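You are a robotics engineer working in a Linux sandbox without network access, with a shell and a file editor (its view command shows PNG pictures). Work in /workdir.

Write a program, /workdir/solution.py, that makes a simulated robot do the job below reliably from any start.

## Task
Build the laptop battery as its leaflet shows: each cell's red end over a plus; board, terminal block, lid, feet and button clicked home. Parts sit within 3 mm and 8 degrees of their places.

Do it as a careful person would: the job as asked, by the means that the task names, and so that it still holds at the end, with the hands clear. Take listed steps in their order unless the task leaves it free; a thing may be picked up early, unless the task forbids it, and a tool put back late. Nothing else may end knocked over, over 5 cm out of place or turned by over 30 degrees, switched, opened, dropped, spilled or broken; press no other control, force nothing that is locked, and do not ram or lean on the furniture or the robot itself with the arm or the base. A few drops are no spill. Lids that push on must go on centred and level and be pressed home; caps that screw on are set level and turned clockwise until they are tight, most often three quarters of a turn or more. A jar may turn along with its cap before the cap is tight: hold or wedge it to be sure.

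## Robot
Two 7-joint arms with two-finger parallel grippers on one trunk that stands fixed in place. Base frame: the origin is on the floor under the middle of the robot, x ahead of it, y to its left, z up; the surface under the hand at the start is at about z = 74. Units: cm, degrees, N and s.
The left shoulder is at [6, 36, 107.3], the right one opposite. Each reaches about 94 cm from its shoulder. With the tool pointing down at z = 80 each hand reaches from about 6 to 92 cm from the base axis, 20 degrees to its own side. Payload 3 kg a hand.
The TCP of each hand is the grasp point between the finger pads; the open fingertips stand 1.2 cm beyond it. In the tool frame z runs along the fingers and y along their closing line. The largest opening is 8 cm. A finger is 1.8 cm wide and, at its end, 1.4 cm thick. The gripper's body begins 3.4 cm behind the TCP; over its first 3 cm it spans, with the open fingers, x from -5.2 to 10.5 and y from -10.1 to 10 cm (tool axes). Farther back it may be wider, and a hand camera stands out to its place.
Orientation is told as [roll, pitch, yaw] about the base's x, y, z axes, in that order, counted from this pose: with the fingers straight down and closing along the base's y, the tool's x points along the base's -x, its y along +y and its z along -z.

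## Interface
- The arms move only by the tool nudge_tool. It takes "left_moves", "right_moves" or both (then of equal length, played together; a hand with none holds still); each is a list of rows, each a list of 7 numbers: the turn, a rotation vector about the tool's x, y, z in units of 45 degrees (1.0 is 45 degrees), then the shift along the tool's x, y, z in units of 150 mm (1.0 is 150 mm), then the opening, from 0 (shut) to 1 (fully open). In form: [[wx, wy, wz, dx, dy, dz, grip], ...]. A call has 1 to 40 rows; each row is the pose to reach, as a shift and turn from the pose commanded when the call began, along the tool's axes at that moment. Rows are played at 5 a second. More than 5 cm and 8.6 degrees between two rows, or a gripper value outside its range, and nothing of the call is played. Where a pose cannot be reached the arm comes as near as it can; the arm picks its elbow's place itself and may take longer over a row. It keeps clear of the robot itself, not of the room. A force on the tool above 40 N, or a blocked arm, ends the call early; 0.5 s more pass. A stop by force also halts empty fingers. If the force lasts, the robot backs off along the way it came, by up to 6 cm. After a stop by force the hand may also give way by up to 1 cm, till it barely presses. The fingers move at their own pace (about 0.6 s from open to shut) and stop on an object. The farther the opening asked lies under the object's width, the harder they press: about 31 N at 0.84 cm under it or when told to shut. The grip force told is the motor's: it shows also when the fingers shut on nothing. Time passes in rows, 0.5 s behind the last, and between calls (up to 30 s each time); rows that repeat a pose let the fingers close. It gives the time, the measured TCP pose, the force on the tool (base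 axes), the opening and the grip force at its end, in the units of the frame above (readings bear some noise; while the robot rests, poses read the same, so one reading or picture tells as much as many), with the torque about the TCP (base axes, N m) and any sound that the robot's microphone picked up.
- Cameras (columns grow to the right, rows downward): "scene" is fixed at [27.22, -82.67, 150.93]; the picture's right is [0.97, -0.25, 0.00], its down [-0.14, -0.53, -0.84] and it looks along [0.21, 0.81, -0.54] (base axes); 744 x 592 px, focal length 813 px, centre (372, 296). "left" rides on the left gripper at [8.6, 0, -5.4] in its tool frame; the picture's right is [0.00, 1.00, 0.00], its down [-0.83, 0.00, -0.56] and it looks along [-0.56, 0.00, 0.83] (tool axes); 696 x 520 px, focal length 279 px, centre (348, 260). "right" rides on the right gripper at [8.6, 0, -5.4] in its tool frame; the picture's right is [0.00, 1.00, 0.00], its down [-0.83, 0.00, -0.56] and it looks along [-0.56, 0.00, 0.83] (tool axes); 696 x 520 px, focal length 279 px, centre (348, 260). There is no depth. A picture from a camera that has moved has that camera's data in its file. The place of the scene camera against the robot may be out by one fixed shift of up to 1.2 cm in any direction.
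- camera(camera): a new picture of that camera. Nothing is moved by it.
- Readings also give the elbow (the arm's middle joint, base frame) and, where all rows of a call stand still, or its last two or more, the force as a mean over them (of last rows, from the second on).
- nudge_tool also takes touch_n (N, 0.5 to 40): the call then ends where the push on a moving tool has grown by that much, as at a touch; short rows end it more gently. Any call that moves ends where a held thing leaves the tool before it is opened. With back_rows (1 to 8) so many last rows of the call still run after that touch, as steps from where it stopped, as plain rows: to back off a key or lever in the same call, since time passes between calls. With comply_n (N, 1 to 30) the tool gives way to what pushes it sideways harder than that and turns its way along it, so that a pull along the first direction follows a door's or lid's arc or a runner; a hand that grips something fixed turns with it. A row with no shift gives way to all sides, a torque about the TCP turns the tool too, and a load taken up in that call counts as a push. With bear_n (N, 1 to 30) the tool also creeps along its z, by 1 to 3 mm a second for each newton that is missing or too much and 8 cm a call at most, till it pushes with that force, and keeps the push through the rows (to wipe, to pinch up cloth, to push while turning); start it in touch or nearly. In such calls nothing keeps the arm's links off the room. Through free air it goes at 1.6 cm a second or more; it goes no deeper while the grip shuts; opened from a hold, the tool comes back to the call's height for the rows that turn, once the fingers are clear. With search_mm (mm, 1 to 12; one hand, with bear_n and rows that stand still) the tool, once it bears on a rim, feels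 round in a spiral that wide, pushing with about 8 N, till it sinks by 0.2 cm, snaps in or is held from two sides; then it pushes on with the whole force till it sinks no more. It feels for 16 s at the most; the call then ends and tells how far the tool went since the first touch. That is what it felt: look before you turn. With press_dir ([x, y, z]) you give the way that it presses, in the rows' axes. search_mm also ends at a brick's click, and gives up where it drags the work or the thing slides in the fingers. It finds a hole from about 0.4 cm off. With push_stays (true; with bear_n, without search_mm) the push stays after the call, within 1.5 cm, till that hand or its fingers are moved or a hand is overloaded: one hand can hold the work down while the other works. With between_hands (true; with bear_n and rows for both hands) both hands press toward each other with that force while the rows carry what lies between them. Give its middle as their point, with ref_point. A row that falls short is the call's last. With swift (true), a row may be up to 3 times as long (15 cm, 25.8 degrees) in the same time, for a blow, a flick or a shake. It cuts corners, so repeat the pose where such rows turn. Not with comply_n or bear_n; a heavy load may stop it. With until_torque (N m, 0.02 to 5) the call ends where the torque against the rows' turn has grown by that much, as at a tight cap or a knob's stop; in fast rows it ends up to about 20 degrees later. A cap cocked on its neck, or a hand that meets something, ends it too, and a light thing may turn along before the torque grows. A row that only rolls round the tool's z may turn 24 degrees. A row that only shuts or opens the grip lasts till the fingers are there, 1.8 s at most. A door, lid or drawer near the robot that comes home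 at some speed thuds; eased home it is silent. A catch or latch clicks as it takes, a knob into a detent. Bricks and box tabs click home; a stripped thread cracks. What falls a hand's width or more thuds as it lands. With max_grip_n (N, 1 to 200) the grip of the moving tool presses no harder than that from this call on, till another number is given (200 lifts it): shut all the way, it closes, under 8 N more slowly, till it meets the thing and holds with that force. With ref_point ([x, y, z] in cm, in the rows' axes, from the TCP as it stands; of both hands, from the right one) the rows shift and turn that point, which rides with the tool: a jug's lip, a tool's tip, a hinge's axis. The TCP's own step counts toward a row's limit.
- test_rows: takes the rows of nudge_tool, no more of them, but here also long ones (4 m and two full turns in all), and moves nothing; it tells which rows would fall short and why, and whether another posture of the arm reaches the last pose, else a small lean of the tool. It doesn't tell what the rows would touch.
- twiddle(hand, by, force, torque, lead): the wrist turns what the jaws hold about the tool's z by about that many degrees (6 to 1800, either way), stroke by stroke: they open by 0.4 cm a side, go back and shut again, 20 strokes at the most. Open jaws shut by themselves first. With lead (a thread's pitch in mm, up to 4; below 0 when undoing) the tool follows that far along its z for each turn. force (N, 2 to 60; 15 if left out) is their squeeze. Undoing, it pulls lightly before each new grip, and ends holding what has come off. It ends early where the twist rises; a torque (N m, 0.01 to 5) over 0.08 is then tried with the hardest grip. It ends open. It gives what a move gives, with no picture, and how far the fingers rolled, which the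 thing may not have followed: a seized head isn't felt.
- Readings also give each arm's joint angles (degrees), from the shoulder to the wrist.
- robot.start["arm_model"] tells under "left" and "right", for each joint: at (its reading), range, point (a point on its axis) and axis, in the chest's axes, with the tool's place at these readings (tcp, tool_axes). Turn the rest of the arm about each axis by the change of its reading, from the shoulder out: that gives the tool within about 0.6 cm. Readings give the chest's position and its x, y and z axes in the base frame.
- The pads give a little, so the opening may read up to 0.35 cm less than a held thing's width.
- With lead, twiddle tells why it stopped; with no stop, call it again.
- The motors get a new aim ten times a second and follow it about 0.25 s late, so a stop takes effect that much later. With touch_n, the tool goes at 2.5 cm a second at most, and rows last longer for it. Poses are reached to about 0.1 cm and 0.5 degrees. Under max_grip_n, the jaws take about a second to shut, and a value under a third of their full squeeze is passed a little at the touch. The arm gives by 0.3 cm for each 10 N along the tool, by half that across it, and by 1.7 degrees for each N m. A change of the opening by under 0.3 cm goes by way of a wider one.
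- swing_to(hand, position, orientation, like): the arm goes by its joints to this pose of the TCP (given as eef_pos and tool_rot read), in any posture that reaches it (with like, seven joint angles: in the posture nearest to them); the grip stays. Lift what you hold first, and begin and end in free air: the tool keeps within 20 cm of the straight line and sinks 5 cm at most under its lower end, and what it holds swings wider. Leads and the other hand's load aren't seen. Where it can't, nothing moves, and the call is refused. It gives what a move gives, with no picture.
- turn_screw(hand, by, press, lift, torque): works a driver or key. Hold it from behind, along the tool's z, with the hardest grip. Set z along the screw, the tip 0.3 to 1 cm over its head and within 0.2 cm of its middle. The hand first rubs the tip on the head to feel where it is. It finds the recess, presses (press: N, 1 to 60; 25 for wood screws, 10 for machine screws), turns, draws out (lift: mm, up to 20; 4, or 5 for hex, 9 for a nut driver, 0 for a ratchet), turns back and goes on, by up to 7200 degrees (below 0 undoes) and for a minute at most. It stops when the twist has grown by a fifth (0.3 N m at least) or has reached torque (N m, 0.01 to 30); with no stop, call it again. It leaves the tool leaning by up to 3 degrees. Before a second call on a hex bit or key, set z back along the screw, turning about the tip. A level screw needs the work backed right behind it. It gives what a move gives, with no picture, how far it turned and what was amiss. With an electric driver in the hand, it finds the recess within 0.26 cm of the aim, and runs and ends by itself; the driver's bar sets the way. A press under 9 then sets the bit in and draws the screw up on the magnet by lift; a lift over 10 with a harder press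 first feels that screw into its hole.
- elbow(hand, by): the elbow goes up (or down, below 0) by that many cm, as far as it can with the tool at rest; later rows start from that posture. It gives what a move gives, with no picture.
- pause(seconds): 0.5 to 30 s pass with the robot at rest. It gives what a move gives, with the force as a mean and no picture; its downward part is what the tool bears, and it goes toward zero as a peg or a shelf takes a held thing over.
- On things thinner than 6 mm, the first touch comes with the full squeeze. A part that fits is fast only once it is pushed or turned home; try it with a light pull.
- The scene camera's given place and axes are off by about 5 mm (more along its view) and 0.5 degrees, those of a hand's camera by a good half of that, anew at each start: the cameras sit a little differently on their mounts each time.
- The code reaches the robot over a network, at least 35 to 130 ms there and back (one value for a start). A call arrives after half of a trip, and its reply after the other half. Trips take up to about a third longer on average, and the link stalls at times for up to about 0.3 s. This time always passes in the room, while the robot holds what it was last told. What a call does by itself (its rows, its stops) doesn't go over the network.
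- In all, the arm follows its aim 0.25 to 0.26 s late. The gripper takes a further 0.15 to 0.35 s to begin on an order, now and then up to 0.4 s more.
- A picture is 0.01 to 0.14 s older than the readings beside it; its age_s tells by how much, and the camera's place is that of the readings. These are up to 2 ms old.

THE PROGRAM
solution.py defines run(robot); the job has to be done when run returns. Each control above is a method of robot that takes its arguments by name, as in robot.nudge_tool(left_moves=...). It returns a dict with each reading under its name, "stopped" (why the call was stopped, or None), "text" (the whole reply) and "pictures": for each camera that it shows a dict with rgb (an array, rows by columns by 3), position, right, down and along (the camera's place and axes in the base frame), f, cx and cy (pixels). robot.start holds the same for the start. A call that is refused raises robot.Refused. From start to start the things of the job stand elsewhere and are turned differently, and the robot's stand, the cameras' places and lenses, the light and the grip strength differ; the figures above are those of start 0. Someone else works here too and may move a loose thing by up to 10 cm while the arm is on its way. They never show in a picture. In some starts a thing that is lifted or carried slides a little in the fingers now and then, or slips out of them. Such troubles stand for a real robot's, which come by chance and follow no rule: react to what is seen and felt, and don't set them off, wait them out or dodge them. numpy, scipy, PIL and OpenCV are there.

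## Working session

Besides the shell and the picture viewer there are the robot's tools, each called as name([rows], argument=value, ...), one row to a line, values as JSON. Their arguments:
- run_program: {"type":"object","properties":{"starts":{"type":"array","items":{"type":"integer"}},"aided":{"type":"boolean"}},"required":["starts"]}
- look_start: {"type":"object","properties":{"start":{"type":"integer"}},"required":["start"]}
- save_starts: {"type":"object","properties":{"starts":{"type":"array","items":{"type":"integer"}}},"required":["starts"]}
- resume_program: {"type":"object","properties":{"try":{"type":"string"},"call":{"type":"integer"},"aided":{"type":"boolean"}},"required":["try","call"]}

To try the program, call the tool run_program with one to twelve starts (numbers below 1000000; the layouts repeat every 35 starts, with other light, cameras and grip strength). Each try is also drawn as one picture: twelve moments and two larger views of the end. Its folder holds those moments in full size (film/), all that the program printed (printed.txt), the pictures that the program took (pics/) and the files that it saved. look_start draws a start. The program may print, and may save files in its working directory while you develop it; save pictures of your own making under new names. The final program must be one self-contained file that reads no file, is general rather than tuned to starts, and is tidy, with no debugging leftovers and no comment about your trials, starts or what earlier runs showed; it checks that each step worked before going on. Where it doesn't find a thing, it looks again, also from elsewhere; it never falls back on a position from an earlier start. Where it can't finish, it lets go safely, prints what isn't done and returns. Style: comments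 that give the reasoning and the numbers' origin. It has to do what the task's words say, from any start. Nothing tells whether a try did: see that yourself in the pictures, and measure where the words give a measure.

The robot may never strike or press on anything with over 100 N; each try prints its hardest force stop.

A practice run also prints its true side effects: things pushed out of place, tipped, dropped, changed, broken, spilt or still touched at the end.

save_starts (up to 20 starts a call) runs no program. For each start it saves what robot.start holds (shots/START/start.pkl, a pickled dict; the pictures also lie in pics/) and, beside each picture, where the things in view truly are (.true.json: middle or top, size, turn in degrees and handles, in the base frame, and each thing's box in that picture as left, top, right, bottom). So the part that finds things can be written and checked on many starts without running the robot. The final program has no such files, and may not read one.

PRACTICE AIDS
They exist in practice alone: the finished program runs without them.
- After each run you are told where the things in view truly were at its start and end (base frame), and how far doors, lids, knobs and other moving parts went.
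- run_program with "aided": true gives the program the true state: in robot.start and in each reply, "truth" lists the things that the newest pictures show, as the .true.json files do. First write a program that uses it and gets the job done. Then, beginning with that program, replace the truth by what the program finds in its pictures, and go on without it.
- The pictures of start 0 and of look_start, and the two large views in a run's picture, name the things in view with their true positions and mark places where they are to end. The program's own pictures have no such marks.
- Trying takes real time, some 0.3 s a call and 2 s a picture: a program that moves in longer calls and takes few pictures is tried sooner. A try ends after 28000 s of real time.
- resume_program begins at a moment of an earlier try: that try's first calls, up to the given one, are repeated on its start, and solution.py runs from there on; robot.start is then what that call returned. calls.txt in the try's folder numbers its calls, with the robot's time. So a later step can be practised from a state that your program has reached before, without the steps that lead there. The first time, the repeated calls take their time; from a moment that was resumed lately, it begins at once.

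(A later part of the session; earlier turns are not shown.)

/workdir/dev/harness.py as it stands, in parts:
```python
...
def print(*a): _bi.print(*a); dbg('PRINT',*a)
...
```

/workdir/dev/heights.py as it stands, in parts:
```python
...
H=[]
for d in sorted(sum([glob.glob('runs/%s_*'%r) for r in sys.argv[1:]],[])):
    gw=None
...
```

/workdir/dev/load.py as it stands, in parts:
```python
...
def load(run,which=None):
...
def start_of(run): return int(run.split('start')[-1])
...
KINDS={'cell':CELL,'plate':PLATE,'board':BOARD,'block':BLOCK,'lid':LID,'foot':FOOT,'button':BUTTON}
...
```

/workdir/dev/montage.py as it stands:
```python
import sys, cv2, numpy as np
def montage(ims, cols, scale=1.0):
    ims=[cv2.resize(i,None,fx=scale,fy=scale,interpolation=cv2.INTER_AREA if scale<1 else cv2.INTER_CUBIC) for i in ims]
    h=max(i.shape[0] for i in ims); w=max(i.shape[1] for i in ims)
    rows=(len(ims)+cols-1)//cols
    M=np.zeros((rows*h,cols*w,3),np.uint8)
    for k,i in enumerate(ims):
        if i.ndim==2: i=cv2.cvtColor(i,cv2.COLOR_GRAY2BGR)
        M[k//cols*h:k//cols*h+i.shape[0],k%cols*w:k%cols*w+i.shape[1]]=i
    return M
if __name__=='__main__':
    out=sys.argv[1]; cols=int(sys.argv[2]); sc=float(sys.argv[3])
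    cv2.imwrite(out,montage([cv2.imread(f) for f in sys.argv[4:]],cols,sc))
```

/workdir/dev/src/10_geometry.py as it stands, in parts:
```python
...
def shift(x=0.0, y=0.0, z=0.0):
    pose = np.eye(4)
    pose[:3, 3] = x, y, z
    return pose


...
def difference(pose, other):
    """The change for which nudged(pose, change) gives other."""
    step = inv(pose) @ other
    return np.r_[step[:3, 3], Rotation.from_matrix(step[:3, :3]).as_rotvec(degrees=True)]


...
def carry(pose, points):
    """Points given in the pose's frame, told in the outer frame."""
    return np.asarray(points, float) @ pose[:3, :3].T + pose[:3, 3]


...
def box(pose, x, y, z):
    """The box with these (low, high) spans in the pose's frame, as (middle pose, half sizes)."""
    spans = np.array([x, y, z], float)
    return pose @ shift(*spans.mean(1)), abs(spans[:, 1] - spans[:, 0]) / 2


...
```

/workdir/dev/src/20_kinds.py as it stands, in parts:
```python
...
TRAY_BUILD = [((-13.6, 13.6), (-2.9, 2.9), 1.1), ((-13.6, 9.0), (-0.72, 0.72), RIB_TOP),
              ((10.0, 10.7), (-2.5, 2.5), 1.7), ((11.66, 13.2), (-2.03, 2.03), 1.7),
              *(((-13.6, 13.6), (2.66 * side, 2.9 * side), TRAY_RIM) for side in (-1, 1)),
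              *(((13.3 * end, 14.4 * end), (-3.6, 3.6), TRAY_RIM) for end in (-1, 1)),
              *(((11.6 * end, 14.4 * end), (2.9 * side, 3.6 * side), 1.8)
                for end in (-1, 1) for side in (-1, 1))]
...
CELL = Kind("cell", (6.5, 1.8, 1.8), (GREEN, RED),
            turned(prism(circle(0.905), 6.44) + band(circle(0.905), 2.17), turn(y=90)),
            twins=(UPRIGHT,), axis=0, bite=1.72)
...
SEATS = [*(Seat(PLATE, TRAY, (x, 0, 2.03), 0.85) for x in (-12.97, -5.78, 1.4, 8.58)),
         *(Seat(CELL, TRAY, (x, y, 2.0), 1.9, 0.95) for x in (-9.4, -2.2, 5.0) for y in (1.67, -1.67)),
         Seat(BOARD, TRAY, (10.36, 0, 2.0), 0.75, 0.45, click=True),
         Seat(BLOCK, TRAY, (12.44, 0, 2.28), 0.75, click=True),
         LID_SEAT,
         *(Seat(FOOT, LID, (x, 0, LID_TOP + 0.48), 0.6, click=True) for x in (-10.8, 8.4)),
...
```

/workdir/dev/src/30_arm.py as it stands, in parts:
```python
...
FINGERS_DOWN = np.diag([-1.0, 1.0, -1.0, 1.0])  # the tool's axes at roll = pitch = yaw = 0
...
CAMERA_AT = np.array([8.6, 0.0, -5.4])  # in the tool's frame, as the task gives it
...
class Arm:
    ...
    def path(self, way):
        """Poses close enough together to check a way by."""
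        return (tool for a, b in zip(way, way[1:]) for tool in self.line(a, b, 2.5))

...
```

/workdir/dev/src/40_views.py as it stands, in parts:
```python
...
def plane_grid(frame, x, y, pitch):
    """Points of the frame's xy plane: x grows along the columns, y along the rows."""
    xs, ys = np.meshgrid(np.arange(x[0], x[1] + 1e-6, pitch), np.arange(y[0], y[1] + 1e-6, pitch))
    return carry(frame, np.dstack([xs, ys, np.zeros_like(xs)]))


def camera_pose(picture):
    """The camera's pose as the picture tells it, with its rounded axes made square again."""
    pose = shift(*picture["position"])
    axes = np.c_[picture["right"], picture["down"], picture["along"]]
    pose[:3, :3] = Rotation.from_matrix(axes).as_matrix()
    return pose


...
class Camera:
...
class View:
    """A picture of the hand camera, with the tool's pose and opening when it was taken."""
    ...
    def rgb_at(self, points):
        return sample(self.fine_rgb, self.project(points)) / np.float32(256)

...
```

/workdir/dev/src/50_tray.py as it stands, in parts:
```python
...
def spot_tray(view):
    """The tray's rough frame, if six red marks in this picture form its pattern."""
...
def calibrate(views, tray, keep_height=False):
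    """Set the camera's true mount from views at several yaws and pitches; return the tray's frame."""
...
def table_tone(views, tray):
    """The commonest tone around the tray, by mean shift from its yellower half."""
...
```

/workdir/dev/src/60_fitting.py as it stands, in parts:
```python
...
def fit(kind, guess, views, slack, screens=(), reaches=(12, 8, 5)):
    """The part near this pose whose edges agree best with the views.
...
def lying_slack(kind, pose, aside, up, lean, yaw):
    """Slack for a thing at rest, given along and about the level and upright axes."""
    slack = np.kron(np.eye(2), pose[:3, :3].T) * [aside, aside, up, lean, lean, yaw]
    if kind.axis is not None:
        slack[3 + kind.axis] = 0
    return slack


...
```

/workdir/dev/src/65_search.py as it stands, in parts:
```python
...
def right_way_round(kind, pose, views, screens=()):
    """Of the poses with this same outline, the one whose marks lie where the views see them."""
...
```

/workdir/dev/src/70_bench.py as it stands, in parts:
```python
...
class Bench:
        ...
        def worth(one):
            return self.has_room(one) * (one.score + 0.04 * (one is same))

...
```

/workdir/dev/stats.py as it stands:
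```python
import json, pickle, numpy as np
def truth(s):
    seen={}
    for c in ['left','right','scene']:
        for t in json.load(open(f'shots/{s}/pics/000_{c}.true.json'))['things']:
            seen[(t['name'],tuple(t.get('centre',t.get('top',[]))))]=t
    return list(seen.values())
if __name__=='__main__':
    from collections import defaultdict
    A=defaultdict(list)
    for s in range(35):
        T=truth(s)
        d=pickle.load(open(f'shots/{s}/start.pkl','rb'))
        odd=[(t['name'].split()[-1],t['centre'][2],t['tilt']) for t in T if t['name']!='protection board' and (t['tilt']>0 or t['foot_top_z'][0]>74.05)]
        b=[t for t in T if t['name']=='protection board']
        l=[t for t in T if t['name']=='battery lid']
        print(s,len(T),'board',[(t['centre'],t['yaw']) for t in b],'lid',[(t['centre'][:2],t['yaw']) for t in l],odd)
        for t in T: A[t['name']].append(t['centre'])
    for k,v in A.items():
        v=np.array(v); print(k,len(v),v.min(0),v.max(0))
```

run_program(starts=[188,189,190,191,192,193,194,195,196,197,198,199])

```text
start 188: the program ran to its end; ended at 874 s after 515 calls; force stops 0; side effects: none; picture: runs/030_start188/film.png
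truly, at the start (base frame, cm): battery cell middle [28.2, 28.3, 74.9], turned 36.0 degrees; battery cell middle [37.8, 51.0, 74.9], turned -28.0 degrees; battery cell middle [60.6, 39.3, 75.3], turned -19.0 degrees; battery cell middle [48.2, 34.2, 74.9], turned 1.0 degrees; battery cell middle [55.2, 49.2, 74.9], turned 35.0 degrees; battery cell middle [37.2, 32.5, 74.9], turned -21.0 degrees; contact plate middle [42.8, 13.3, 74.9], turned -159.0 degrees; contact plate middle [28.9, 16.6, 74.9], turned 26.0 degrees; contact plate middle [39.1, 0.7, 74.9], turned 144.0 degrees; contact plate middle [42.0, -7.8, 74.9], turned -3.0 degrees; protection board middle [36.2, 10.5, 75.4], turned -90.0 degrees; terminal block middle [56.7, -4.9, 75.2], turned -116.0 degrees; battery lid middle [63.3, 11.2, 74.9], turned -90.0 degrees; battery foot middle [55.5, 14.6, 74.5], turned -90.0 degrees; battery foot middle [46.3, -7.0, 74.5], turned -63.0 degrees; release button middle [31.1, 3.9, 74.6], turned -47.0 degrees
truly, at the end (base frame, cm): terminal block middle [48.7, 3.1, 76.3], turned -90.0 degrees; battery lid middle [48.7, 15.5, 76.9], turned -90.0 degrees; battery foot middle [48.8, 7.1, 77.8], turned -104.0 degrees; battery foot middle [48.7, 26.3, 77.8], turned -63.0 degrees; release button middle [48.7, 21.7, 77.9], turned -90.0 degrees; cell rest middle [48.2, 40.0, 74.3], turned -90.0 degrees; slotted stand middle [36.2, 18.5, 74.6], turned -90.0 degrees; battery shell middle [48.7, 15.5, 75.4], turned -90.0 degrees; parts stand middle [46.2, -76.0, 74.7], turned -90.0 degrees
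Looking again, as the hand did not arrive (stopped in row 12 (left hand): the held thing left the tool; the commanded pose is now the measured one).
Looking again, as the hand did not rise (stopped in row 5 (left hand): the held thing left the tool; the commanded pose is now the measured one).
The battery is built.

start 189: the program ran to its end; ended at 780 s after 442 calls; force stops 0; side effects: none; picture: runs/030_start189/film.png
truly, at the start (base frame, cm): battery cell middle [57.8, 37.7, 74.9], turned 166.0 degrees; battery cell middle [74.1, 50.1, 75.2], turned -105.0 degrees; battery cell middle [43.8, 43.3, 74.9], turned 46.0 degrees; battery cell middle [65.2, 39.2, 75.5], turned -112.0 degrees; battery cell middle [51.7, 50.3, 75.2], turned 127.0 degrees; battery cell middle [57.9, 53.8, 74.9], turned -108.0 degrees; contact plate middle [80.6, 43.1, 74.9], turned 85.0 degrees; contact plate middle [63.6, 0.3, 74.9], turned -43.0 degrees; contact plate middle [72.4, 5.2, 74.9], turned 18.0 degrees; contact plate middle [56.2, 2.0, 74.9], turned 17.0 degrees; protection board middle [51.5, 16.2, 75.4], turned -96.0 degrees; terminal block middle [43.3, 15.8, 75.2], turned 110.0 degrees; battery lid middle [76.9, 24.6, 74.9], turned 99.0 degrees; battery foot middle [44.2, 1.5, 74.5], turned 151.0 degrees; battery foot middle [43.9, 7.0, 74.5], turned -52.0 degrees; release button middle [43.1, 23.2, 74.6], turned -173.0 degrees
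truly, at the end (base frame, cm): terminal block middle [63.7, 8.1, 76.3], turned 90.0 degrees; battery lid middle [63.7, 20.5, 76.9], turned -90.0 degrees; battery foot middle [63.7, 31.3, 77.8], turned 152.0 degrees; battery foot middle [63.8, 12.1, 77.8], turned -37.0 degrees; release button middle [63.7, 26.7, 77.9], turned -90.0 degrees; slotted stand middle [52.3, 24.3, 74.6], turned -96.0 degrees; cell rest middle [63.2, 45.0, 74.3], turned -90.0 degrees; battery shell middle [63.7, 20.5, 75.4], turned -90.0 degrees
The battery is built.

start 190: the program ran to its end; ended at 834 s after 476 calls; force stops 0; side effects: none; picture: runs/030_start190/film.png
truly, at the start (base frame, cm): battery cell middle [71.0, 60.2, 74.9], turned -50.0 degrees; battery cell middle [57.2, 50.0, 75.3], turned 90.0 degrees; battery cell middle [77.4, 45.6, 74.9], turned 85.0 degrees; battery cell middle [62.2, 50.9, 75.4], turned -123.0 degrees; battery cell middle [45.6, 59.7, 74.9], turned -158.0 degrees; battery cell middle [46.4, 41.2, 74.9], turned 87.0 degrees; contact plate middle [44.4, 52.0, 74.9], turned 65.0 degrees; contact plate middle [52.0, 41.4, 74.9], turned 122.0 degrees; contact plate middle [48.3, 7.1, 74.9], turned -152.0 degrees; contact plate middle [44.0, 14.1, 74.9], turned 128.0 degrees; protection board middle [52.7, 15.3, 75.4], turned -86.0 degrees; terminal block middle [51.8, -0.1, 75.2], turned -18.0 degrees; battery lid middle [74.3, 25.7, 74.9], turned -89.0 degrees; battery foot middle [54.4, 9.7, 74.5], turned 103.0 degrees; battery foot middle [63.3, 1.3, 74.5], turned -118.0 degrees; release button middle [56.2, 3.5, 74.6], turned -77.0 degrees
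truly, at the end (base frame, cm): terminal block middle [63.7, 13.1, 76.3], turned -90.0 degrees; battery lid middle [63.7, 25.5, 76.9], turned -90.0 degrees; battery foot middle [63.7, 17.1, 77.8], turned 89.0 degrees; battery foot middle [63.8, 36.3, 77.8], turned -102.0 degrees; release button middle [63.8, 31.7, 77.9], turned -90.0 degrees; cell rest middle [63.2, 50.0, 74.3], turned -90.0 degrees; slotted stand middle [52.1, 23.3, 74.6], turned -86.0 degrees
The battery is built.

start 191: the program ran to its end; ended at 743 s after 412 calls; force stops 0; side effects: none; picture: runs/030_start191/film.png
truly, at the start (base frame, cm): battery cell middle [63.9, 60.5, 74.9], turned 18.0 degrees; battery cell middle [40.0, 51.7, 74.9], turned -159.0 degrees; battery cell middle [40.5, 38.7, 74.9], turned 93.0 degrees; battery cell middle [65.5, 42.6, 74.9], turned 165.0 degrees; battery cell middle [54.3, 44.7, 75.2], turned -114.0 degrees; battery cell middle [43.4, 46.1, 75.2], turned -3.0 degrees; contact plate middle [46.1, 7.3, 74.9], turned -126.0 degrees; contact plate middle [60.5, -0.5, 74.9], turned -121.0 degrees; contact plate middle [41.5, 1.1, 74.9], turned 154.0 degrees; contact plate middle [40.2, 19.2, 74.9], turned 125.0 degrees; protection board middle [47.6, 20.8, 75.4], turned -95.0 degrees; terminal block middle [59.5, 4.5, 75.2], turned 164.0 degrees; battery lid middle [69.8, 27.1, 74.9], turned -92.0 degrees; battery foot middle [70.4, 9.4, 74.5], turned 85.0 degrees; battery foot middle [80.1, 10.8, 74.5], turned 3.0 degrees; release button middle [46.1, 13.5, 74.6], turned -87.0 degrees
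truly, at the end (base frame, cm): terminal block middle [58.8, 13.1, 76.3], turned 90.0 degrees; battery lid middle [58.8, 25.5, 76.9], turned -90.0 degrees; battery foot middle [58.8, 36.3, 77.8], turned 69.0 degrees; battery foot middle [58.7, 17.1, 77.8], turned -28.0 degrees; release button middle [58.8, 31.7, 77.9], turned -90.0 degrees; slotted stand middle [48.3, 28.7, 74.6], turned -95.0 degrees; cell rest middle [57.3, 49.7, 74.3], turned -89.0 degrees
Looking again, as the hand did not arrive (stopped in row 16 (left hand): the held thing left the tool; the commanded pose is now the measured one).
Looking again, as the hand did not arrive (stopped in row 12 (left hand): the held thing left the tool; the commanded pose is now the measured one).
The battery is built.

start 192: the program ran to its end; ended at 1092 s after 625 calls; force stops 0; side effects: none; picture: runs/030_start192/film.png
truly, at the start (base frame, cm): battery cell middle [51.0, 71.8, 74.9], turned -169.0 degrees; battery cell middle [41.3, 53.8, 75.1], turned 132.0 degrees; battery cell middle [35.1, 60.5, 75.2], turned 6.0 degrees; battery cell middle [61.5, 70.0, 74.9], turned -53.0 degrees; battery cell middle [37.6, 67.9, 74.9], turned 11.0 degrees; battery cell middle [61.7, 57.8, 75.2], turned 35.0 degrees; contact plate middle [51.9, 54.8, 74.6], turned 90.0 degrees; contact plate middle [35.4, 17.5, 74.9], turned 160.0 degrees; contact plate middle [46.1, 13.0, 74.9], turned -57.0 degrees; contact plate middle [39.5, 12.5, 74.9], turned -151.0 degrees; protection board middle [39.0, 28.7, 75.4], turned -90.0 degrees; terminal block middle [30.1, 30.6, 75.2], turned 77.0 degrees; battery lid middle [59.5, 33.5, 74.9], turned 79.0 degrees; battery foot middle [44.0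, 17.2, 74.5], turned 157.0 degrees; battery foot middle [53.3, 17.0, 74.5], turned -115.0 degrees; release button middle [31.9, 24.9, 74.6], turned 110.0 degrees
truly, at the end (base frame, cm): terminal block middle [48.7, 23.1, 76.3], turned 90.0 degrees; battery lid middle [48.7, 35.5, 76.9], turned -90.0 degrees; battery foot middle [48.7, 27.1, 77.8], turned 158.0 degrees; battery foot middle [48.6, 46.3, 77.8], turned -113.0 degrees; release button middle [48.7, 41.7, 77.9], turned 90.0 degrees; cell rest middle [48.2, 60.0, 74.3], turned -90.0 degrees; slotted stand middle [39.1, 36.7, 74.6], turned -90.0 degrees; battery shell middle [48.7, 35.5, 75.4], turned -90.0 degrees; charger middle [47.5, -77.0, 75.0], turned -85.0 degrees; battery leaflet middle [78.9, 31.7, 87.3], turned -94.0 degrees
Looking again, as there is no free way.
The battery is built.

start 193: the program ran to its end; ended at 948 s after 549 calls; force stops 0; side effects: none; picture: runs/030_start193/film.png
truly, at the start (base frame, cm): battery cell middle [33.0, 28.0, 74.9], turned 83.0 degrees; battery cell middle [35.8, 52.3, 74.9], turned 70.0 degrees; battery cell middle [47.7, 27.5, 74.9], turned -101.0 degrees; battery cell middle [80.5, 46.2, 74.9], turned -64.0 degrees; battery cell middle [49.5, 37.2, 74.9], turned -154.0 degrees; battery cell middle [63.0, 31.8, 74.9], turned -96.0 degrees; contact plate middle [64.2, 55.7, 74.9], turned 44.0 degrees; contact plate middle [43.8, 11.3, 75.2], turned 27.0 degrees; contact plate middle [40.5, 40.8, 75.3], turned 120.0 degrees; contact plate middle [38.0, 5.9, 74.9], turned -74.0 degrees; protection board middle [41.2, 15.5, 75.4], turned -90.0 degrees; terminal block middle [46.1, -2.2, 75.2], turned 28.0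 degrees; battery lid middle [65.7, 7.5, 74.9], turned 81.0 degrees; battery foot middle [65.4, 23.9, 74.5], turned -7.0 degrees; battery foot middle [71.4, 29.5, 74.5], turned -35.0 degrees; release button middle [40.9, -0.2, 74.6], turned -92.0 degrees
truly, at the end (base frame, cm): terminal block middle [53.7, 8.1, 76.3], turned 90.0 degrees; battery lid middle [53.7, 20.5, 76.9], turned -90.0 degrees; battery foot middle [53.6, 31.3, 77.8], turned 8.0 degrees; battery foot middle [53.7, 12.1, 77.8], turned -49.0 degrees; release button middle [53.6, 26.7, 77.9], turned -90.0 degrees; cell rest middle [53.2, 45.0, 74.3], turned -90.0 degrees; slotted stand middle [41.2, 23.5, 74.6], turned -90.0 degrees; battery shell middle [53.7, 20.5, 75.4], turned -90.0 degrees
Looking again, as the cell is no longer where it was.
The battery is built.

start 194: the program ran to its end; ended at 872 s after 498 calls; force stops 0; side effects: none; picture: runs/030_start194/film.png
truly, at the start (base frame, cm): battery cell middle [37.0, 50.7, 75.2], turned -177.0 degrees; battery cell middle [42.9, 18.8, 74.9], turned 98.0 degrees; battery cell middle [66.7, 47.4, 74.9], turned -108.0 degrees; battery cell middle [63.2, 60.4, 74.9], turned -38.0 degrees; battery cell middle [54.5, 56.1, 75.1], turned -136.0 degrees; battery cell middle [32.4, 58.5, 74.9], turned 101.0 degrees; contact plate middle [45.1, 59.8, 74.9], turned 18.0 degrees; contact plate middle [41.8, 7.2, 74.9], turned 180.0 degrees; contact plate middle [34.9, 34.2, 75.2], turned 30.0 degrees; contact plate middle [33.8, 42.0, 74.9], turned 22.0 degrees; protection board middle [34.8, 14.2, 75.4], turned -94.0 degrees; terminal block middle [54.6, 0.3, 75.2], turned 157.0 degrees; battery lid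 middle [60.1, 25.0, 74.9], turned -92.0 degrees; battery foot middle [60.0, 0.6, 74.5], turned 81.0 degrees; battery foot middle [54.1, 13.5, 74.5], turned 102.0 degrees; release button middle [30.2, 41.4, 74.6], turned 87.0 degrees
truly, at the end (base frame, cm): terminal block middle [48.7, 13.1, 76.3], turned 90.0 degrees; battery lid middle [48.7, 25.5, 76.9], turned -90.0 degrees; battery foot middle [48.7, 36.3, 77.8], turned 95.0 degrees; battery foot middle [48.7, 17.1, 77.8], turned 119.0 degrees; release button middle [48.7, 31.7, 77.9], turned 90.0 degrees; cell rest middle [49.7, 49.6, 74.3], turned -90.0 degrees; battery shell middle [48.7, 25.5, 75.4], turned -90.0 degrees; slotted stand middle [35.4, 22.2, 74.6], turned -94.0 degrees; parts stand middle [46.2, -66.0, 74.7], turned -90.0 degrees
Looking again, as there is no free way.
The battery is built.

start 195: the program ran to its end; ended at 827 s after 481 calls; force stops 0; side effects: none; picture: runs/030_start195/film.png
truly, at the start (base frame, cm): battery cell middle [38.4, 26.4, 74.9], turned 94.0 degrees; battery cell middle [58.3, 49.8, 74.9], turned -116.0 degrees; battery cell middle [61.5, 39.4, 75.3], turned -93.0 degrees; battery cell middle [42.2, 48.3, 74.9], turned 76.0 degrees; battery cell middle [41.9, 38.9, 74.9], turned 26.0 degrees; battery cell middle [71.4, 37.1, 75.3], turned -18.0 degrees; contact plate middle [48.5, 27.8, 75.2], turned 30.0 degrees; contact plate middle [42.3, 30.6, 74.9], turned -8.0 degrees; contact plate middle [59.9, -5.4, 74.9], turned -70.0 degrees; contact plate middle [77.5, 26.8, 74.9], turned 173.0 degrees; protection board middle [46.4, 7.9, 75.4], turned -91.0 degrees; terminal block middle [39.0, 0.3, 75.2], turned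 5.0 degrees; battery lid middle [69.2, 12.9, 74.9], turned -94.0 degrees; battery foot middle [54.4, -4.9, 74.5], turned -9.0 degrees; battery foot middle [37.8, 13.0, 74.5], turned 33.0 degrees; release button middle [50.9, -10.3, 74.6], turned -162.0 degrees
truly, at the end (base frame, cm): terminal block middle [58.7, 3.1, 76.3], turned 90.0 degrees; battery lid middle [58.7, 15.5, 76.9], turned -90.0 degrees; battery foot middle [58.7, 26.3, 77.8], turned 5.0 degrees; battery foot middle [58.7, 7.1, 77.8], turned 18.0 degrees; release button middle [58.7, 21.7, 77.9], turned -90.0 degrees; cell rest middle [59.4, 37.4, 74.3], turned -93.0 degrees; slotted stand middle [46.5, 15.9, 74.6], turned -91.0 degrees; battery shell middle [58.7, 15.5, 75.4], turned -90.0 degrees
Looking again, as the hand did not rise (stopped in row 5 (left hand): the held thing left the tool; the commanded pose is now the measured one).
The battery is built.

start 196: the program ran to its end; ended at 946 s after 562 calls; force stops 0; side effects: none; picture: runs/030_start196/film.png
truly, at the start (base frame, cm): battery cell middle [68.2, 33.0, 74.9], turned -15.0 degrees; battery cell middle [54.1, 18.9, 74.9], turned -105.0 degrees; battery cell middle [71.2, 40.0, 75.3], turned -90.0 degrees; battery cell middle [79.0, 36.5, 75.3], turned -95.0 degrees; battery cell middle [57.4, 46.9, 74.9], turned 41.0 degrees; battery cell middle [88.9, 42.0, 74.9], turned -92.0 degrees; contact plate middle [66.4, 24.9, 74.5], turned 155.0 degrees; contact plate middle [67.8, -3.7, 74.9], turned -31.0 degrees; contact plate middle [62.9, 4.9, 74.9], turned -74.0 degrees; contact plate middle [53.9, 36.3, 74.9], turned 25.0 degrees; protection board middle [61.2, 10.5, 75.4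], turned -90.0 degrees; terminal block middle [58.6, -5.7, 75.2], turned 48.0 degrees; battery lid middle [87.4, 12.9, 74.9], turned 93.0 degrees; battery foot middle [60.7, -0.2, 74.5], turned 36.0 degrees; battery foot middle [56.7, 4.7, 74.5], turned 74.0 degrees; release button middle [72.7, -8.7, 74.6], turned 70.0 degrees
truly, at the end (base frame, cm): terminal block middle [73.7, 3.1, 76.3], turned 90.0 degrees; battery lid middle [73.7, 15.5, 76.9], turned -90.0 degrees; battery foot middle [73.7, 26.3, 77.8], turned 21.0 degrees; battery foot middle [73.7, 7.1, 77.8], turned 58.0 degrees; release button middle [73.7, 21.7, 77.9], turned 90.0 degrees; slotted stand middle [61.2, 18.5, 74.6], turned -90.0 degrees; cell rest middle [73.2, 40.0, 74.3], turned -90.0 degrees
Looking again, as the fingers met something beside the contact plate.
Looking again, as the fingers met something beside the contact plate.
The battery is built.

start 197: the program ran to its end; ended at 778 s after 462 calls; force stops 0; side effects: none; picture: runs/030_start197/film.png
truly, at the start (base frame, cm): battery cell middle [43.8, 42.6, 74.9], turned -156.0 degrees; battery cell middle [66.1, 53.5, 74.9], turned -51.0 degrees; battery cell middle [82.6, 44.0, 74.9], turned 77.0 degrees; battery cell middle [51.6, 37.0, 75.2], turned 48.0 degrees; battery cell middle [86.1, 54.2, 74.9], turned -51.0 degrees; battery cell middle [47.0, 52.3, 74.9], turned -126.0 degrees; contact plate middle [57.8, 17.6, 74.9], turned -168.0 degrees; contact plate middle [51.5, -1.9, 74.9], turned -131.0 degrees; contact plate middle [60.0, 44.0, 75.5], turned 58.0 degrees; contact plate middle [62.6, 0.0, 74.9], turned -112.0 degrees; protection board middle [50.4, 9.5, 75.4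], turned -88.0 degrees; terminal block middle [48.9, -9.8, 75.2], turned 37.0 degrees; battery lid middle [78.0, 19.5, 74.9], turned -100.0 degrees; battery foot middle [43.4, 21.4, 74.5], turned -85.0 degrees; battery foot middle [50.3, 4.5, 74.5], turned -83.0 degrees; release button middle [46.0, 32.3, 74.6], turned -92.0 degrees
truly, at the end (base frame, cm): terminal block middle [63.7, 8.1, 76.3], turned 90.0 degrees; battery lid middle [63.7, 20.5, 76.9], turned -90.0 degrees; battery foot middle [63.8, 12.1, 77.8], turned -100.0 degrees; battery foot middle [63.7, 31.3, 77.8], turned -82.0 degrees; release button middle [63.7, 26.7, 77.9], turned -91.0 degrees; slotted stand middle [50.1, 17.5, 74.6], turned -88.0 degrees; cell rest middle [62.6, 42.6, 74.3], turned -90.0 degrees
The battery is built.

start 198: the program ran to its end; ended at 834 s after 475 calls; force stops 0; side effects: none; picture: runs/030_start198/film.png
truly, at the start (base frame, cm): battery cell middle [49.9, 40.4, 74.9], turned -129.0 degrees; battery cell middle [85.2, 48.9, 74.9], turned 150.0 degrees; battery cell middle [77.9, 31.5, 74.9], turned -13.0 degrees; battery cell middle [79.5, 26.6, 74.9], turned 16.0 degrees; battery cell middle [76.1, 44.9, 75.3], turned 75.0 degrees; battery cell middle [84.4, 39.9, 74.9], turned 63.0 degrees; contact plate middle [49.2, 33.3, 74.9], turned -49.0 degrees; contact plate middle [63.5, 40.1, 75.3], turned 98.0 degrees; contact plate middle [66.4, 49.7, 74.9], turned -75.0 degrees; contact plate middle [74.6, -4.6, 74.9], turned -177.0 degrees; protection board middle [58.9, 9.7, 75.4], turned -83.0 degrees; terminal block middle [51.0, -7.3, 75.2], turned -145.0 degrees; battery lid middle [82.5, 8.6, 74.9], turned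 90.0 degrees; battery foot middle [58.3, -2.9, 74.5], turned -161.0 degrees; battery foot middle [50.9, 2.0, 74.5], turned 159.0 degrees; release button middle [62.5, -5.9, 74.6], turned -24.0 degrees
truly, at the end (base frame, cm): terminal block middle [68.7, 3.1, 76.3], turned -90.0 degrees; battery lid middle [68.7, 15.5, 76.9], turned -90.0 degrees; battery foot middle [68.7, 26.3, 77.8], turned -163.0 degrees; battery foot middle [68.7, 7.1, 77.8], turned 159.0 degrees; release button middle [68.7, 21.7, 77.9], turned -90.0 degrees; cell rest middle [67.8, 40.4, 74.3], turned -89.0 degrees; slotted stand middle [58.0, 17.6, 74.6], turned -83.0 degrees; battery shell middle [68.7, 15.5, 75.4], turned -90.0 degrees
The battery is built.

start 199: the program ran to its end; ended at 690 s after 408 calls; force stops 0; side effects: none; picture: runs/030_start199/film.png
truly, at the start (base frame, cm): battery cell middle [62.1, 47.7, 75.3], turned -93.0 degrees; battery cell middle [54.6, 35.5, 74.9], turned 113.0 degrees; battery cell middle [79.8, 32.5, 74.9], turned -33.0 degrees; battery cell middle [61.8, 36.8, 74.9], turned 90.0 degrees; battery cell middle [78.6, 55.0, 74.9], turned 71.0 degrees; battery cell middle [87.3, 39.0, 74.9], turned -83.0 degrees; contact plate middle [60.1, 1.7, 74.9], turned -13.0 degrees; contact plate middle [47.9, 28.8, 74.9], turned -71.0 degrees; contact plate middle [58.7, -4.2, 74.9], turned 60.0 degrees; contact plate middle [65.8, 1.5, 74.9], turned 93.0 degrees; protection board middle [59.0, 11.2, 75.4], turned -86.0 degrees; terminal block middle [56.3, 2.2, 75.2], turned -36.0 degrees; battery lid middle [82.2, 11.5, 74.9], turned -85.0 degrees; battery foot middle [51.8, 3.7, 74.5], turned 105.0 degrees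; battery foot middle [51.0, 24.3, 74.5], turned 41.0 degrees; release button middle [51.6, -4.8, 74.6], turned -158.0 degrees
truly, at the end (base frame, cm): terminal block middle [68.7, 8.1, 76.3], turned -90.0 degrees; battery lid middle [68.7, 20.5, 76.9], turned -90.0 degrees; battery foot middle [68.7, 12.1, 77.8], turned 91.0 degrees; battery foot middle [68.7, 31.3, 77.8], turned 41.0 degrees; release button middle [68.7, 26.7, 77.9], turned -90.0 degrees; slotted stand middle [58.4, 19.1, 74.6], turned -86.0 degrees; cell rest middle [68.2, 45.0, 74.3], turned -90.0 degrees; battery shell middle [68.7, 20.5, 75.4], turned -90.0 degrees
The battery is built.
```

```bash
cd /workdir && cat dev/load.py | head -40; cat runs/030_start188/pics/000_left.json; ls runs/030_start188/pics | head -20; ls runs/030_start188
```

```text
import glob, json, sys, os, pickle, time
sys.path.insert(0,'/workdir/dev')
from montage import montage
from stats import truth
for _f in sorted(glob.glob('/workdir/dev/src/*.py')): exec(compile(open(_f).read(),_f,'exec'))
def load(run,which=None):
    cal=np.load(run+'/cal.npz'); meta=[json.loads(l) for l in open(run+'/views.jsonl')]
    meta=[m for m in meta if m['cam']=='left']
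    files=sorted((f for f in glob.glob(run+'/pics/*_left.png') if not f.endswith('/000_left.png')),key=lambda f:int(os.path.basename(f).split('_')[0]))
    V=[]; cam=Camera(cal['mount'])
    for k,(f,m) in enumerate(zip(files,meta)):
        if which is not None and k not in which: continue
        p=json.load(open(f[:-3]+'json')); p['rgb']=cv2.imread(f)[...,::-1]
        r,pi,y=m['rot']; tool=shift(*m['pos'])@turn(z=y)@turn(y=pi)@turn(x=r)@FINGERS_DOWN
        v=View(p,tool,m['w'],cam); v.raw=np.ascontiguousarray(p['rgb'][...,::-1]); v.truth=m['truth']; v.k=k; V.append(v)
    cam.table_tone=cal['tone'] if 'tone' in cal else table_tone(V[:6],cal['tray'])
    return cal['tray'],V
def start_of(run): return int(run.split('start')[-1])
SURVEYS=sorted(glob.glob('/workdir/runs/009_*')+glob.glob('/workdir/runs/010_*'),key=start_of)

KINDS={'cell':CELL,'plate':PLATE,'board':BOARD,'block':BLOCK,'lid':LID,'foot':FOOT,'button':BUTTON}
def true_pose(t):
    k=KINDS[t['name'].split()[-1]]; P=shift(*t['centre'])@turn(z=t['yaw'])
    if k is LID: P=P@shift(z=-0.25)
    return k,P
def overlay(v,kind,pose,r=None,size=200,gam=0.7,others=()):
    c=v.project(place_of(pose)); r=r or max(25,1.25*abs(v.project(corners((pose,kind.half)))-c).max()); sc=size/2/r
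    M=np.array([[sc,0,size/2-sc*c[0]],[0,sc,size/2-sc*c[1]]])
    im=cv2.warpAffine(v.raw,M,(size,size),flags=cv2.INTER_CUBIC); im=(255*(im/255.)**gam).astype(np.uint8)
    for P,col in [(o,(255,255,0)) for o in others]+[(pose,(255,0,255))]:
        for q in v.project(carry(P,outline_in(v,kind,P,())[0])):
            q=(M@np.r_[q,1]).round().astype(int)
            if 0<=q.min() and q.max()<size: im[q[1],q[0]]=col
    return im
def old_shots(r):
    S=pickle.load(open(f'runs/{r}_start0/shots.pkl','rb')); tray,V=load('runs/009_start0',range(6)); out=[]
    for p in S:
        m=p['reading']; r_,pi,y=m['left_tool_rot']; tool=shift(*m['left_eef_pos'])@turn(z=y)@turn(y=pi)@turn(x=r_)@FINGERS_DOWN
        v=View(p,tool,m['left_width'],V[0].camera); v.raw=np.ascontiguousarray(p['rgb'][...,::-1]); v.tag=p['tag']; v.truth=p['reply'].get('truth'); out.append(v)
    return tray,out
{"position": [36.18, 41.5, 114.15], "right": [0.0004, 1.0, 0.0017], "down": [0.8265, -0.0013, 0.5629], "along": [0.5629, 0.0012, -0.8265], "f": 279.2, "cx": 348.0, "cy": 260.0, "age_s": 0.034}000_left.json
000_left.png
000_right.json
000_right.png
000_scene.json
000_scene.png
005_left.json
005_left.png
007_left.json
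007_left.png
010_left.json
010_left.png
012_left.json
012_left.png
015_left.json
015_left.png
017_left.json
017_left.png
024_left.json
024_left.png
calls.txt
film
film.png
pics
printed.txt
solution.py
```

```bash
cd /workdir && cat > dev/inside.py <<'EOF'
"""inside.py RUN: from a final-build run, rectify and measure the open battery just before the lid went on -> out/inside.png"""
exec(open('dev/load.py').read())
dbg=lambda *a:None
tiles=[]
for run in sorted(glob.glob('runs/%s_*'%sys.argv[1]),key=start_of):
    files=sorted(glob.glob(run+'/pics/*_left.png'),key=lambda f:int(os.path.basename(f).split('_')[0]))[1:]
    metas=[json.load(open(f[:-3]+'json')) for f in files]
    first=json.load(open(run+'/pics/000_left.json')); mount=inv(FINGERS_DOWN)@camera_pose(first); mount[:3,3]=CAMERA_AT
    cam=Camera(mount.copy())
    def view(k):
        p=dict(metas[k]); p['rgb']=cv2.imread(files[k])[...,::-1]; return View(p,camera_pose(p)@inv(mount),8.0,cam)
    k0=next(k for k in range(5) if spot_tray(view(k)) is not None)
    V=[view(k) for k in range(k0,k0+6)]; tray=spot_tray(V[0]); tray=calibrate(V[1:],tray); tray[2,3]=74.0; tray=calibrate(V[1:],tray,True); cam.table_tone=table_tone(V,tray)
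    eyes=np.array([carry(inv(tray),m['position']) for m in metas])
    trip=[k for k in range(len(eyes)-2) if all(abs(eyes[k+i]-(x,0,19))[[0,2]].max()<2.5 for i,x in enumerate((-9,0,9)))]
    best=None
    for k in trip:
        W=[view(k+i) for i in range(3)]
        if fit(CELL,tray@shift(*SEATS[5].place),W,lying_slack(CELL,tray,0.15,0.03,0.3,2)).score>0.4: best=W
    if best is None: print(run,'no look before the lid'); continue
    W=best; solids=[box(tray,x,y,(0,top)) for x,y,top in TRAY_BUILD]+[box(tray,(-13.6,13.6),(-2.9,2.9),(0,1.45))]
    D=[];S=[];red=[]
    for s in SEATS[:12]:
        P=tray@shift(*s.place); scr=solids+[(tray@shift(*o.place),0.9*o.kind.half) for o in SEATS[:12] if o is not s]
        f=fit(s.kind,P,W,lying_slack(s.kind,P,0.15,0.1,2,2),scr); d=difference(P,f.pose); D.append((norm(d[:3]),norm(d[3:]))); S.append(f.score)
        if s.kind is CELL: red.append(np.allclose(right_way_round(CELL,f.pose,W,scr),f.pose))
    D=np.array(D); print(run[5:],'worst %.2f cm (%s) %.1f deg'%(D[:,0].max(),SEATS[D[:,0].argmax()].kind.name,D[:,1].max()),'least score %.2f'%min(S),'red ends right',sum(red))
    grid=plane_grid(tray@shift(z=2.7),(-15,15),(-4,4),0.05)[::-1]
    w=np.array([v.worth(grid) for v in W])**4+1e-30; im=sum(v.rgb_at(grid)*x[...,None] for v,x in zip(W,w))/w.sum(0)[...,None]
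    im=np.ascontiguousarray((255*(im/255)**0.7).astype(np.uint8)[...,::-1]); cv2.putText(im,str(start_of(run)),(4,14),0,0.5,(0,255,255),1); tiles.append(im)
cv2.imwrite('out/inside.png',montage(tiles,2))
EOF
OMP_NUM_THREADS=1 python dev/inside.py 030
```

```text
030_start188 worst 0.24 cm (cell) 5.6 deg least score 0.58 red ends right 6
030_start189 worst 0.28 cm (cell) 3.1 deg least score 0.60 red ends right 6
030_start190 worst 0.24 cm (cell) 2.6 deg least score 0.60 red ends right 6
030_start191 worst 0.14 cm (contact plate) 2.6 deg least score 0.56 red ends right 6
030_start192 worst 0.25 cm (cell) 2.6 deg least score 0.55 red ends right 6
030_start193 worst 0.20 cm (cell) 5.0 deg least score 0.52 red ends right 6
030_start194 worst 0.21 cm (cell) 5.6 deg least score 0.55 red ends right 6
030_start195 worst 0.16 cm (cell) 5.6 deg least score 0.61 red ends right 6
030_start196 worst 0.16 cm (contact plate) 6.5 deg least score 0.57 red ends right 6
030_start197 worst 0.19 cm (cell) 6.3 deg least score 0.63 red ends right 6
030_start198 worst 0.16 cm (cell) 6.8 deg least score 0.54 red ends right 6
030_start199 worst 0.21 cm (cell) 6.8 deg least score 0.63 red ends right 6
```

View /workdir/out/inside.png

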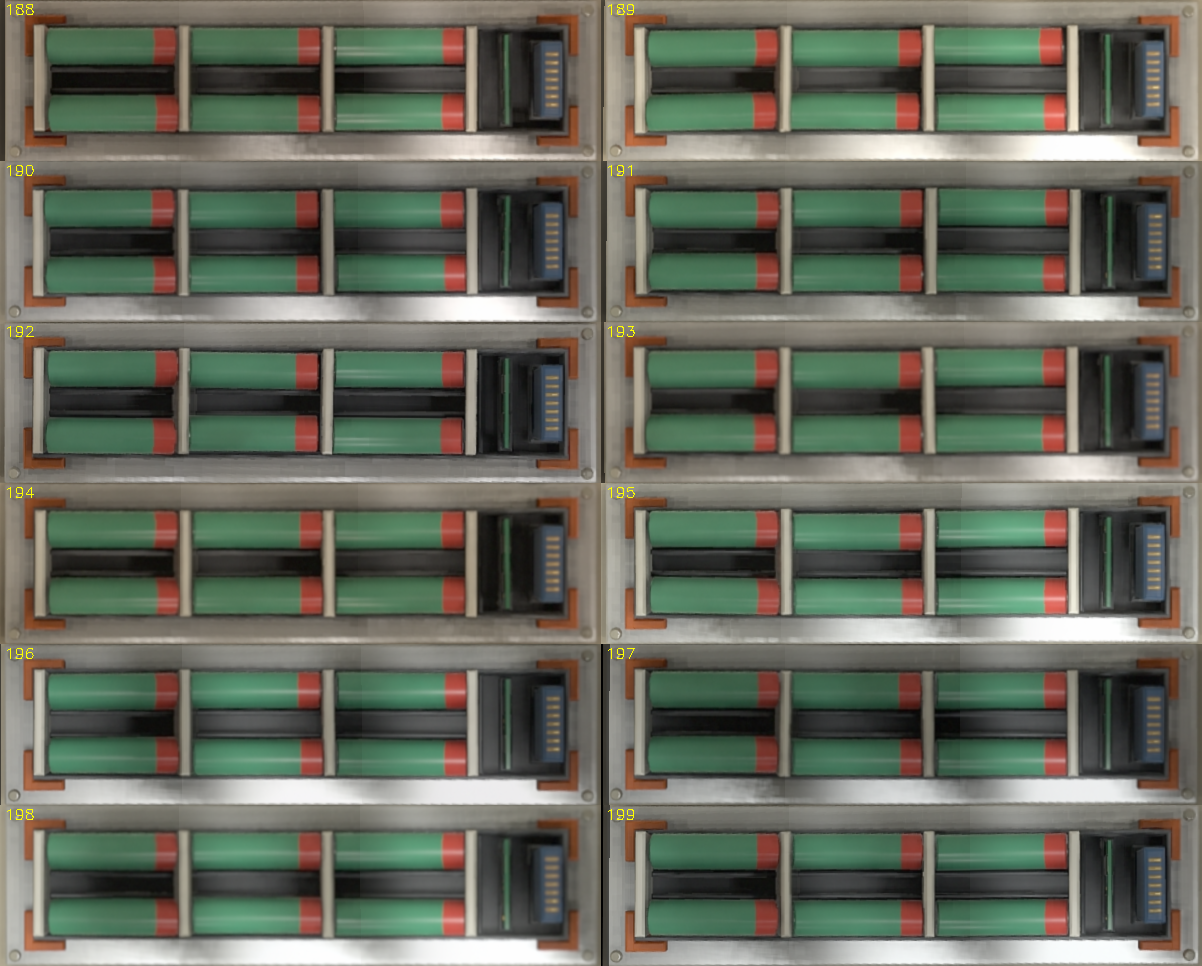

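```bash
cd /workdir && sed -e "s/D.append((norm(d\[:3\]),norm(d\[3:\])));/D.append((norm(d[:3]),norm(d[3:]))); ALL.append(d);/" -e "s/^tiles=\[\]/tiles=[]; ALL=[]/" dev/inside.py > /tmp/in2.py && cat >> /tmp/in2.py <<'EOF'
np.set_printoptions(suppress=True,linewidth=200,precision=2)
A=np.array(ALL).reshape(-1,12,6)
for i,s in enumerate(SEATS[:12]): print(s.kind.name[-5:],'mean',A[:,i].mean(0),'max',abs(A[:,i]).max(0))
EOF
OMP_NUM_THREADS=1 python /tmp/in2.py 030 | tail -12; for r in 023 024 025; do python dev/check.py $r | cut -c1-90; done
```

```text
plate mean [-0.06  0.05  0.03 -0.35  1.31  0.1 ] max [0.12 0.11 0.09 0.9  5.53 0.93]
plate mean [ 0.    0.06 -0.04  0.03 -2.63 -0.07] max [0.08 0.1  0.14 1.04 6.73 0.96]
plate mean [ 0.01  0.05 -0.02  0.21 -2.63  0.35] max [0.11 0.12 0.09 1.18 3.93 1.16]
plate mean [ 0.03  0.06 -0.03 -0.07 -1.55  0.04] max [0.14 0.12 0.08 0.65 6.49 0.59]
cell mean [-0.02  0.07  0.01  0.   -1.13 -0.01] max [0.2  0.14 0.18 0.   2.65 0.48]
cell mean [-0.01  0.03 -0.01 -0.   -1.8   0.16] max [0.15 0.11 0.09 0.   4.12 1.23]
cell mean [-0.07  0.05  0.07  0.    0.24 -0.06] max [0.19 0.12 0.18 0.   2.93 0.95]
cell mean [-0.03  0.01  0.05 -0.    0.51 -0.08] max [0.2  0.1  0.2  0.   2.72 0.32]
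cell mean [-0.07  0.09  0.07 -0.    0.9   0.11] max [0.24 0.13 0.12 0.   1.46 0.6 ]
cell mean [-0.04  0.01  0.09  0.    1.11 -0.14] max [0.17 0.06 0.15 0.   1.49 0.47]
board mean [-0.05  0.02  0.03  0.37  1.08  0.13] max [0.12 0.06 0.1  1.08 6.72 1.07]
block mean [-0.01  0.01  0.03 -0.22  0.47  0.07] max [0.1  0.05 0.11 1.1  1.54 0.8 ]
023_start72 seen 12 worst [0.13 1.  ] own 0.12 snap 6 pop 0 thud 0 searches 1 boardtries 1
023_start73 seen 12 worst [0.14 1.  ] own 0.09 snap 6 pop 0 thud 0 searches 3 boardtries 1
023_start78 seen 12 worst [0.19 0.  ] own 0.11 snap 6 pop 0 thud 0 searches 0 boardtries 1
023_start80 seen 12 worst [0.23 0.  ] own 0.22 snap 6 pop 0 thud 0 searches 0 boardtries 1
023_start81 seen 12 worst [0.2 1. ] own 0.10 snap 5 pop 1 thud 0 searches 4 boardtries 1 s
023_start84 seen 12 worst [0.17 1.  ] own 0.09 snap 6 pop 0 thud 0 searches 0 boardtries 1
023_start87 seen 12 worst [0.14 1.  ] own 0.15 snap 6 pop 0 thud 0 searches 0 boardtries 1
023_start91 seen 12 worst [0.22 0.  ] own 0.12 snap 6 pop 0 thud 0 searches 1 boardtries 1
023_start93 seen 12 worst [0.16 1.  ] own 0.14 snap 6 pop 0 thud 0 searches 1 boardtries 1
023_start95 seen 12 worst [0.16 0.  ] own 0.13 snap 6 pop 0 thud 0 searches 2 boardtries 1
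023_start101 seen 12 worst [0.15 1.  ] own 0.16 snap 6 pop 0 thud 0 searches 2 boardtries 
023_start104 seen 12 worst [0.24 1.  ] own 0.11 snap 6 pop 0 thud 0 searches 0 boardtries 
024_start81 seen 0 worst [0 0] own 9.00 snap 0 pop 0 thud 0 searches 0 boardtries 0 setbac
024_start91 seen 0 worst [0 0] own 9.00 snap 0 pop 0 thud 0 searches 0 boardtries 0 setbac
024_start101 seen 0 worst [0 0] own 9.00 snap 0 pop 0 thud 0 searches 0 boardtries 0 setba
025_start105 seen 12 worst [0.16 0.  ] own 0.09 snap 6 pop 0 thud 0 searches 1 boardtries 
025_start106 seen 12 worst [0.13 0.  ] own 0.15 snap 6 pop 0 thud 0 searches 0 boardtries 
025_start109 seen 12 worst [0.13 1.  ] own 0.19 snap 6 pop 0 thud 0 searches 4 boardtries 
025_start110 seen 12 worst [0.19 0.  ] own 0.13 snap 6 pop 0 thud 0 searches 1 boardtries 
025_start111 seen 12 worst [0.15 1.  ] own 0.16 snap 6 pop 0 thud 0 searches 1 boardtries 
025_start112 seen 12 worst [0.11 0.  ] own 0.12 snap 6 pop 0 thud 0 searches 2 boardtries 
025_start114 seen 12 worst [0.19 1.  ] own 0.17 snap 6 pop 0 thud 0 searches 0 boardtries 
025_start117 seen 12 worst [0.17 0.  ] own 0.16 snap 6 pop 0 thud 0 searches 2 boardtries 
025_start120 seen 12 worst [0.16 2.  ] own 0.13 snap 6 pop 0 thud 0 searches 7 boardtries 
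025_start121 seen 12 worst [0.18 1.  ] own 0.13 snap 6 pop 0 thud 0 searches 2 boardtries 
025_start127 seen 12 worst [0.18 0.  ] own 0.14 snap 6 pop 0 thud 0 searches 0 boardtries 
025_start134 seen 12 worst [0.16 1.  ] own 0.16 snap 6 pop 0 thud 0 searches 2 boardtries 
```

```bash
cd /workdir && cat > /tmp/t.py <<'EOF'
exec(open('dev/load.py').read())
np.set_printoptions(suppress=True,linewidth=200,precision=2)
R={s:[] for s in SEATS[:12]}
for run in sorted(glob.glob('runs/023_*')+glob.glob('runs/025_*'),key=start_of):
    last={}; shell=None
    for m in map(json.loads,open(run+'/views.jsonl')):
        for t in m['truth'] or []:
            if 'shell' in t['name']: shell=np.array(t['centre'])
        for t in m['truth'] or []:
            k=KINDS.get(t['name'].split()[-1])
            if shell is None: continue
            d=np.array(t['centre'])-shell; c=np.array([-d[1],d[0],t['centre'][2]-74])
            for s in SEATS[:12]:
                if s.kind is k and norm(c-s.place)<1.2: last[s]=np.r_[c,t['yaw'],t['tilt']]
    for s in last: R[s].append(last[s])
for s,v in R.items():
    v=np.array(v); print(s.kind.name[-5:],s.place,'min',v.min(0)[:3],'max',v.max(0)[:3],'mean',v.mean(0)[:3])
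EOF
OMP_NUM_THREADS=1 python /tmp/t.py
```

```text
plate (-12.97, 0, 2.03) min [-13.1   0.    2. ] max [-13.1   0.    2. ] mean [-13.1   0.    2. ]
plate (-5.78, 0, 2.03) min [-5.9  0.   2. ] max [-5.9  0.1  2. ] mean [-5.9   0.03  2.  ]
plate (1.4, 0, 2.03) min [1.3 0.  2. ] max [1.3 0.  2. ] mean [1.3 0.  2. ]
plate (8.58, 0, 2.03) min [8.5 0.  2. ] max [8.6 0.  2. ] mean [8.53 0.   2.  ]
cell (-9.4, 1.67, 2.0) min [-9.4  1.6  2. ] max [-9.4  1.7  2. ] mean [-9.4   1.67  2.  ]
cell (-9.4, -1.67, 2.0) min [-9.6 -1.7  2. ] max [-9.5 -1.6  2. ] mean [-9.53 -1.63  2.  ]
cell (-2.2, 1.67, 2.0) min [-2.2  1.6  2. ] max [-2.2  1.8  2. ] mean [-2.2  1.7  2. ]
cell (-2.2, -1.67, 2.0) min [-2.4 -1.8  2. ] max [-2.2 -1.6  2. ] mean [-2.3 -1.7  2. ]
cell (5.0, 1.67, 2.0) min [5.  1.6 2. ] max [5.  1.8 2. ] mean [5.  1.7 2. ]
cell (5.0, -1.67, 2.0) min [ 4.9 -1.7  2. ] max [ 5.  -1.6  2. ] mean [ 4.97 -1.67  2.  ]
board (10.36, 0, 2.0) min [10.3  0.   2. ] max [10.3  0.   2. ] mean [10.3  0.   2. ]
block (12.44, 0, 2.28) min [12.4  0.   2.3] max [12.4  0.   2.3] mean [12.4  0.   2.3]
```

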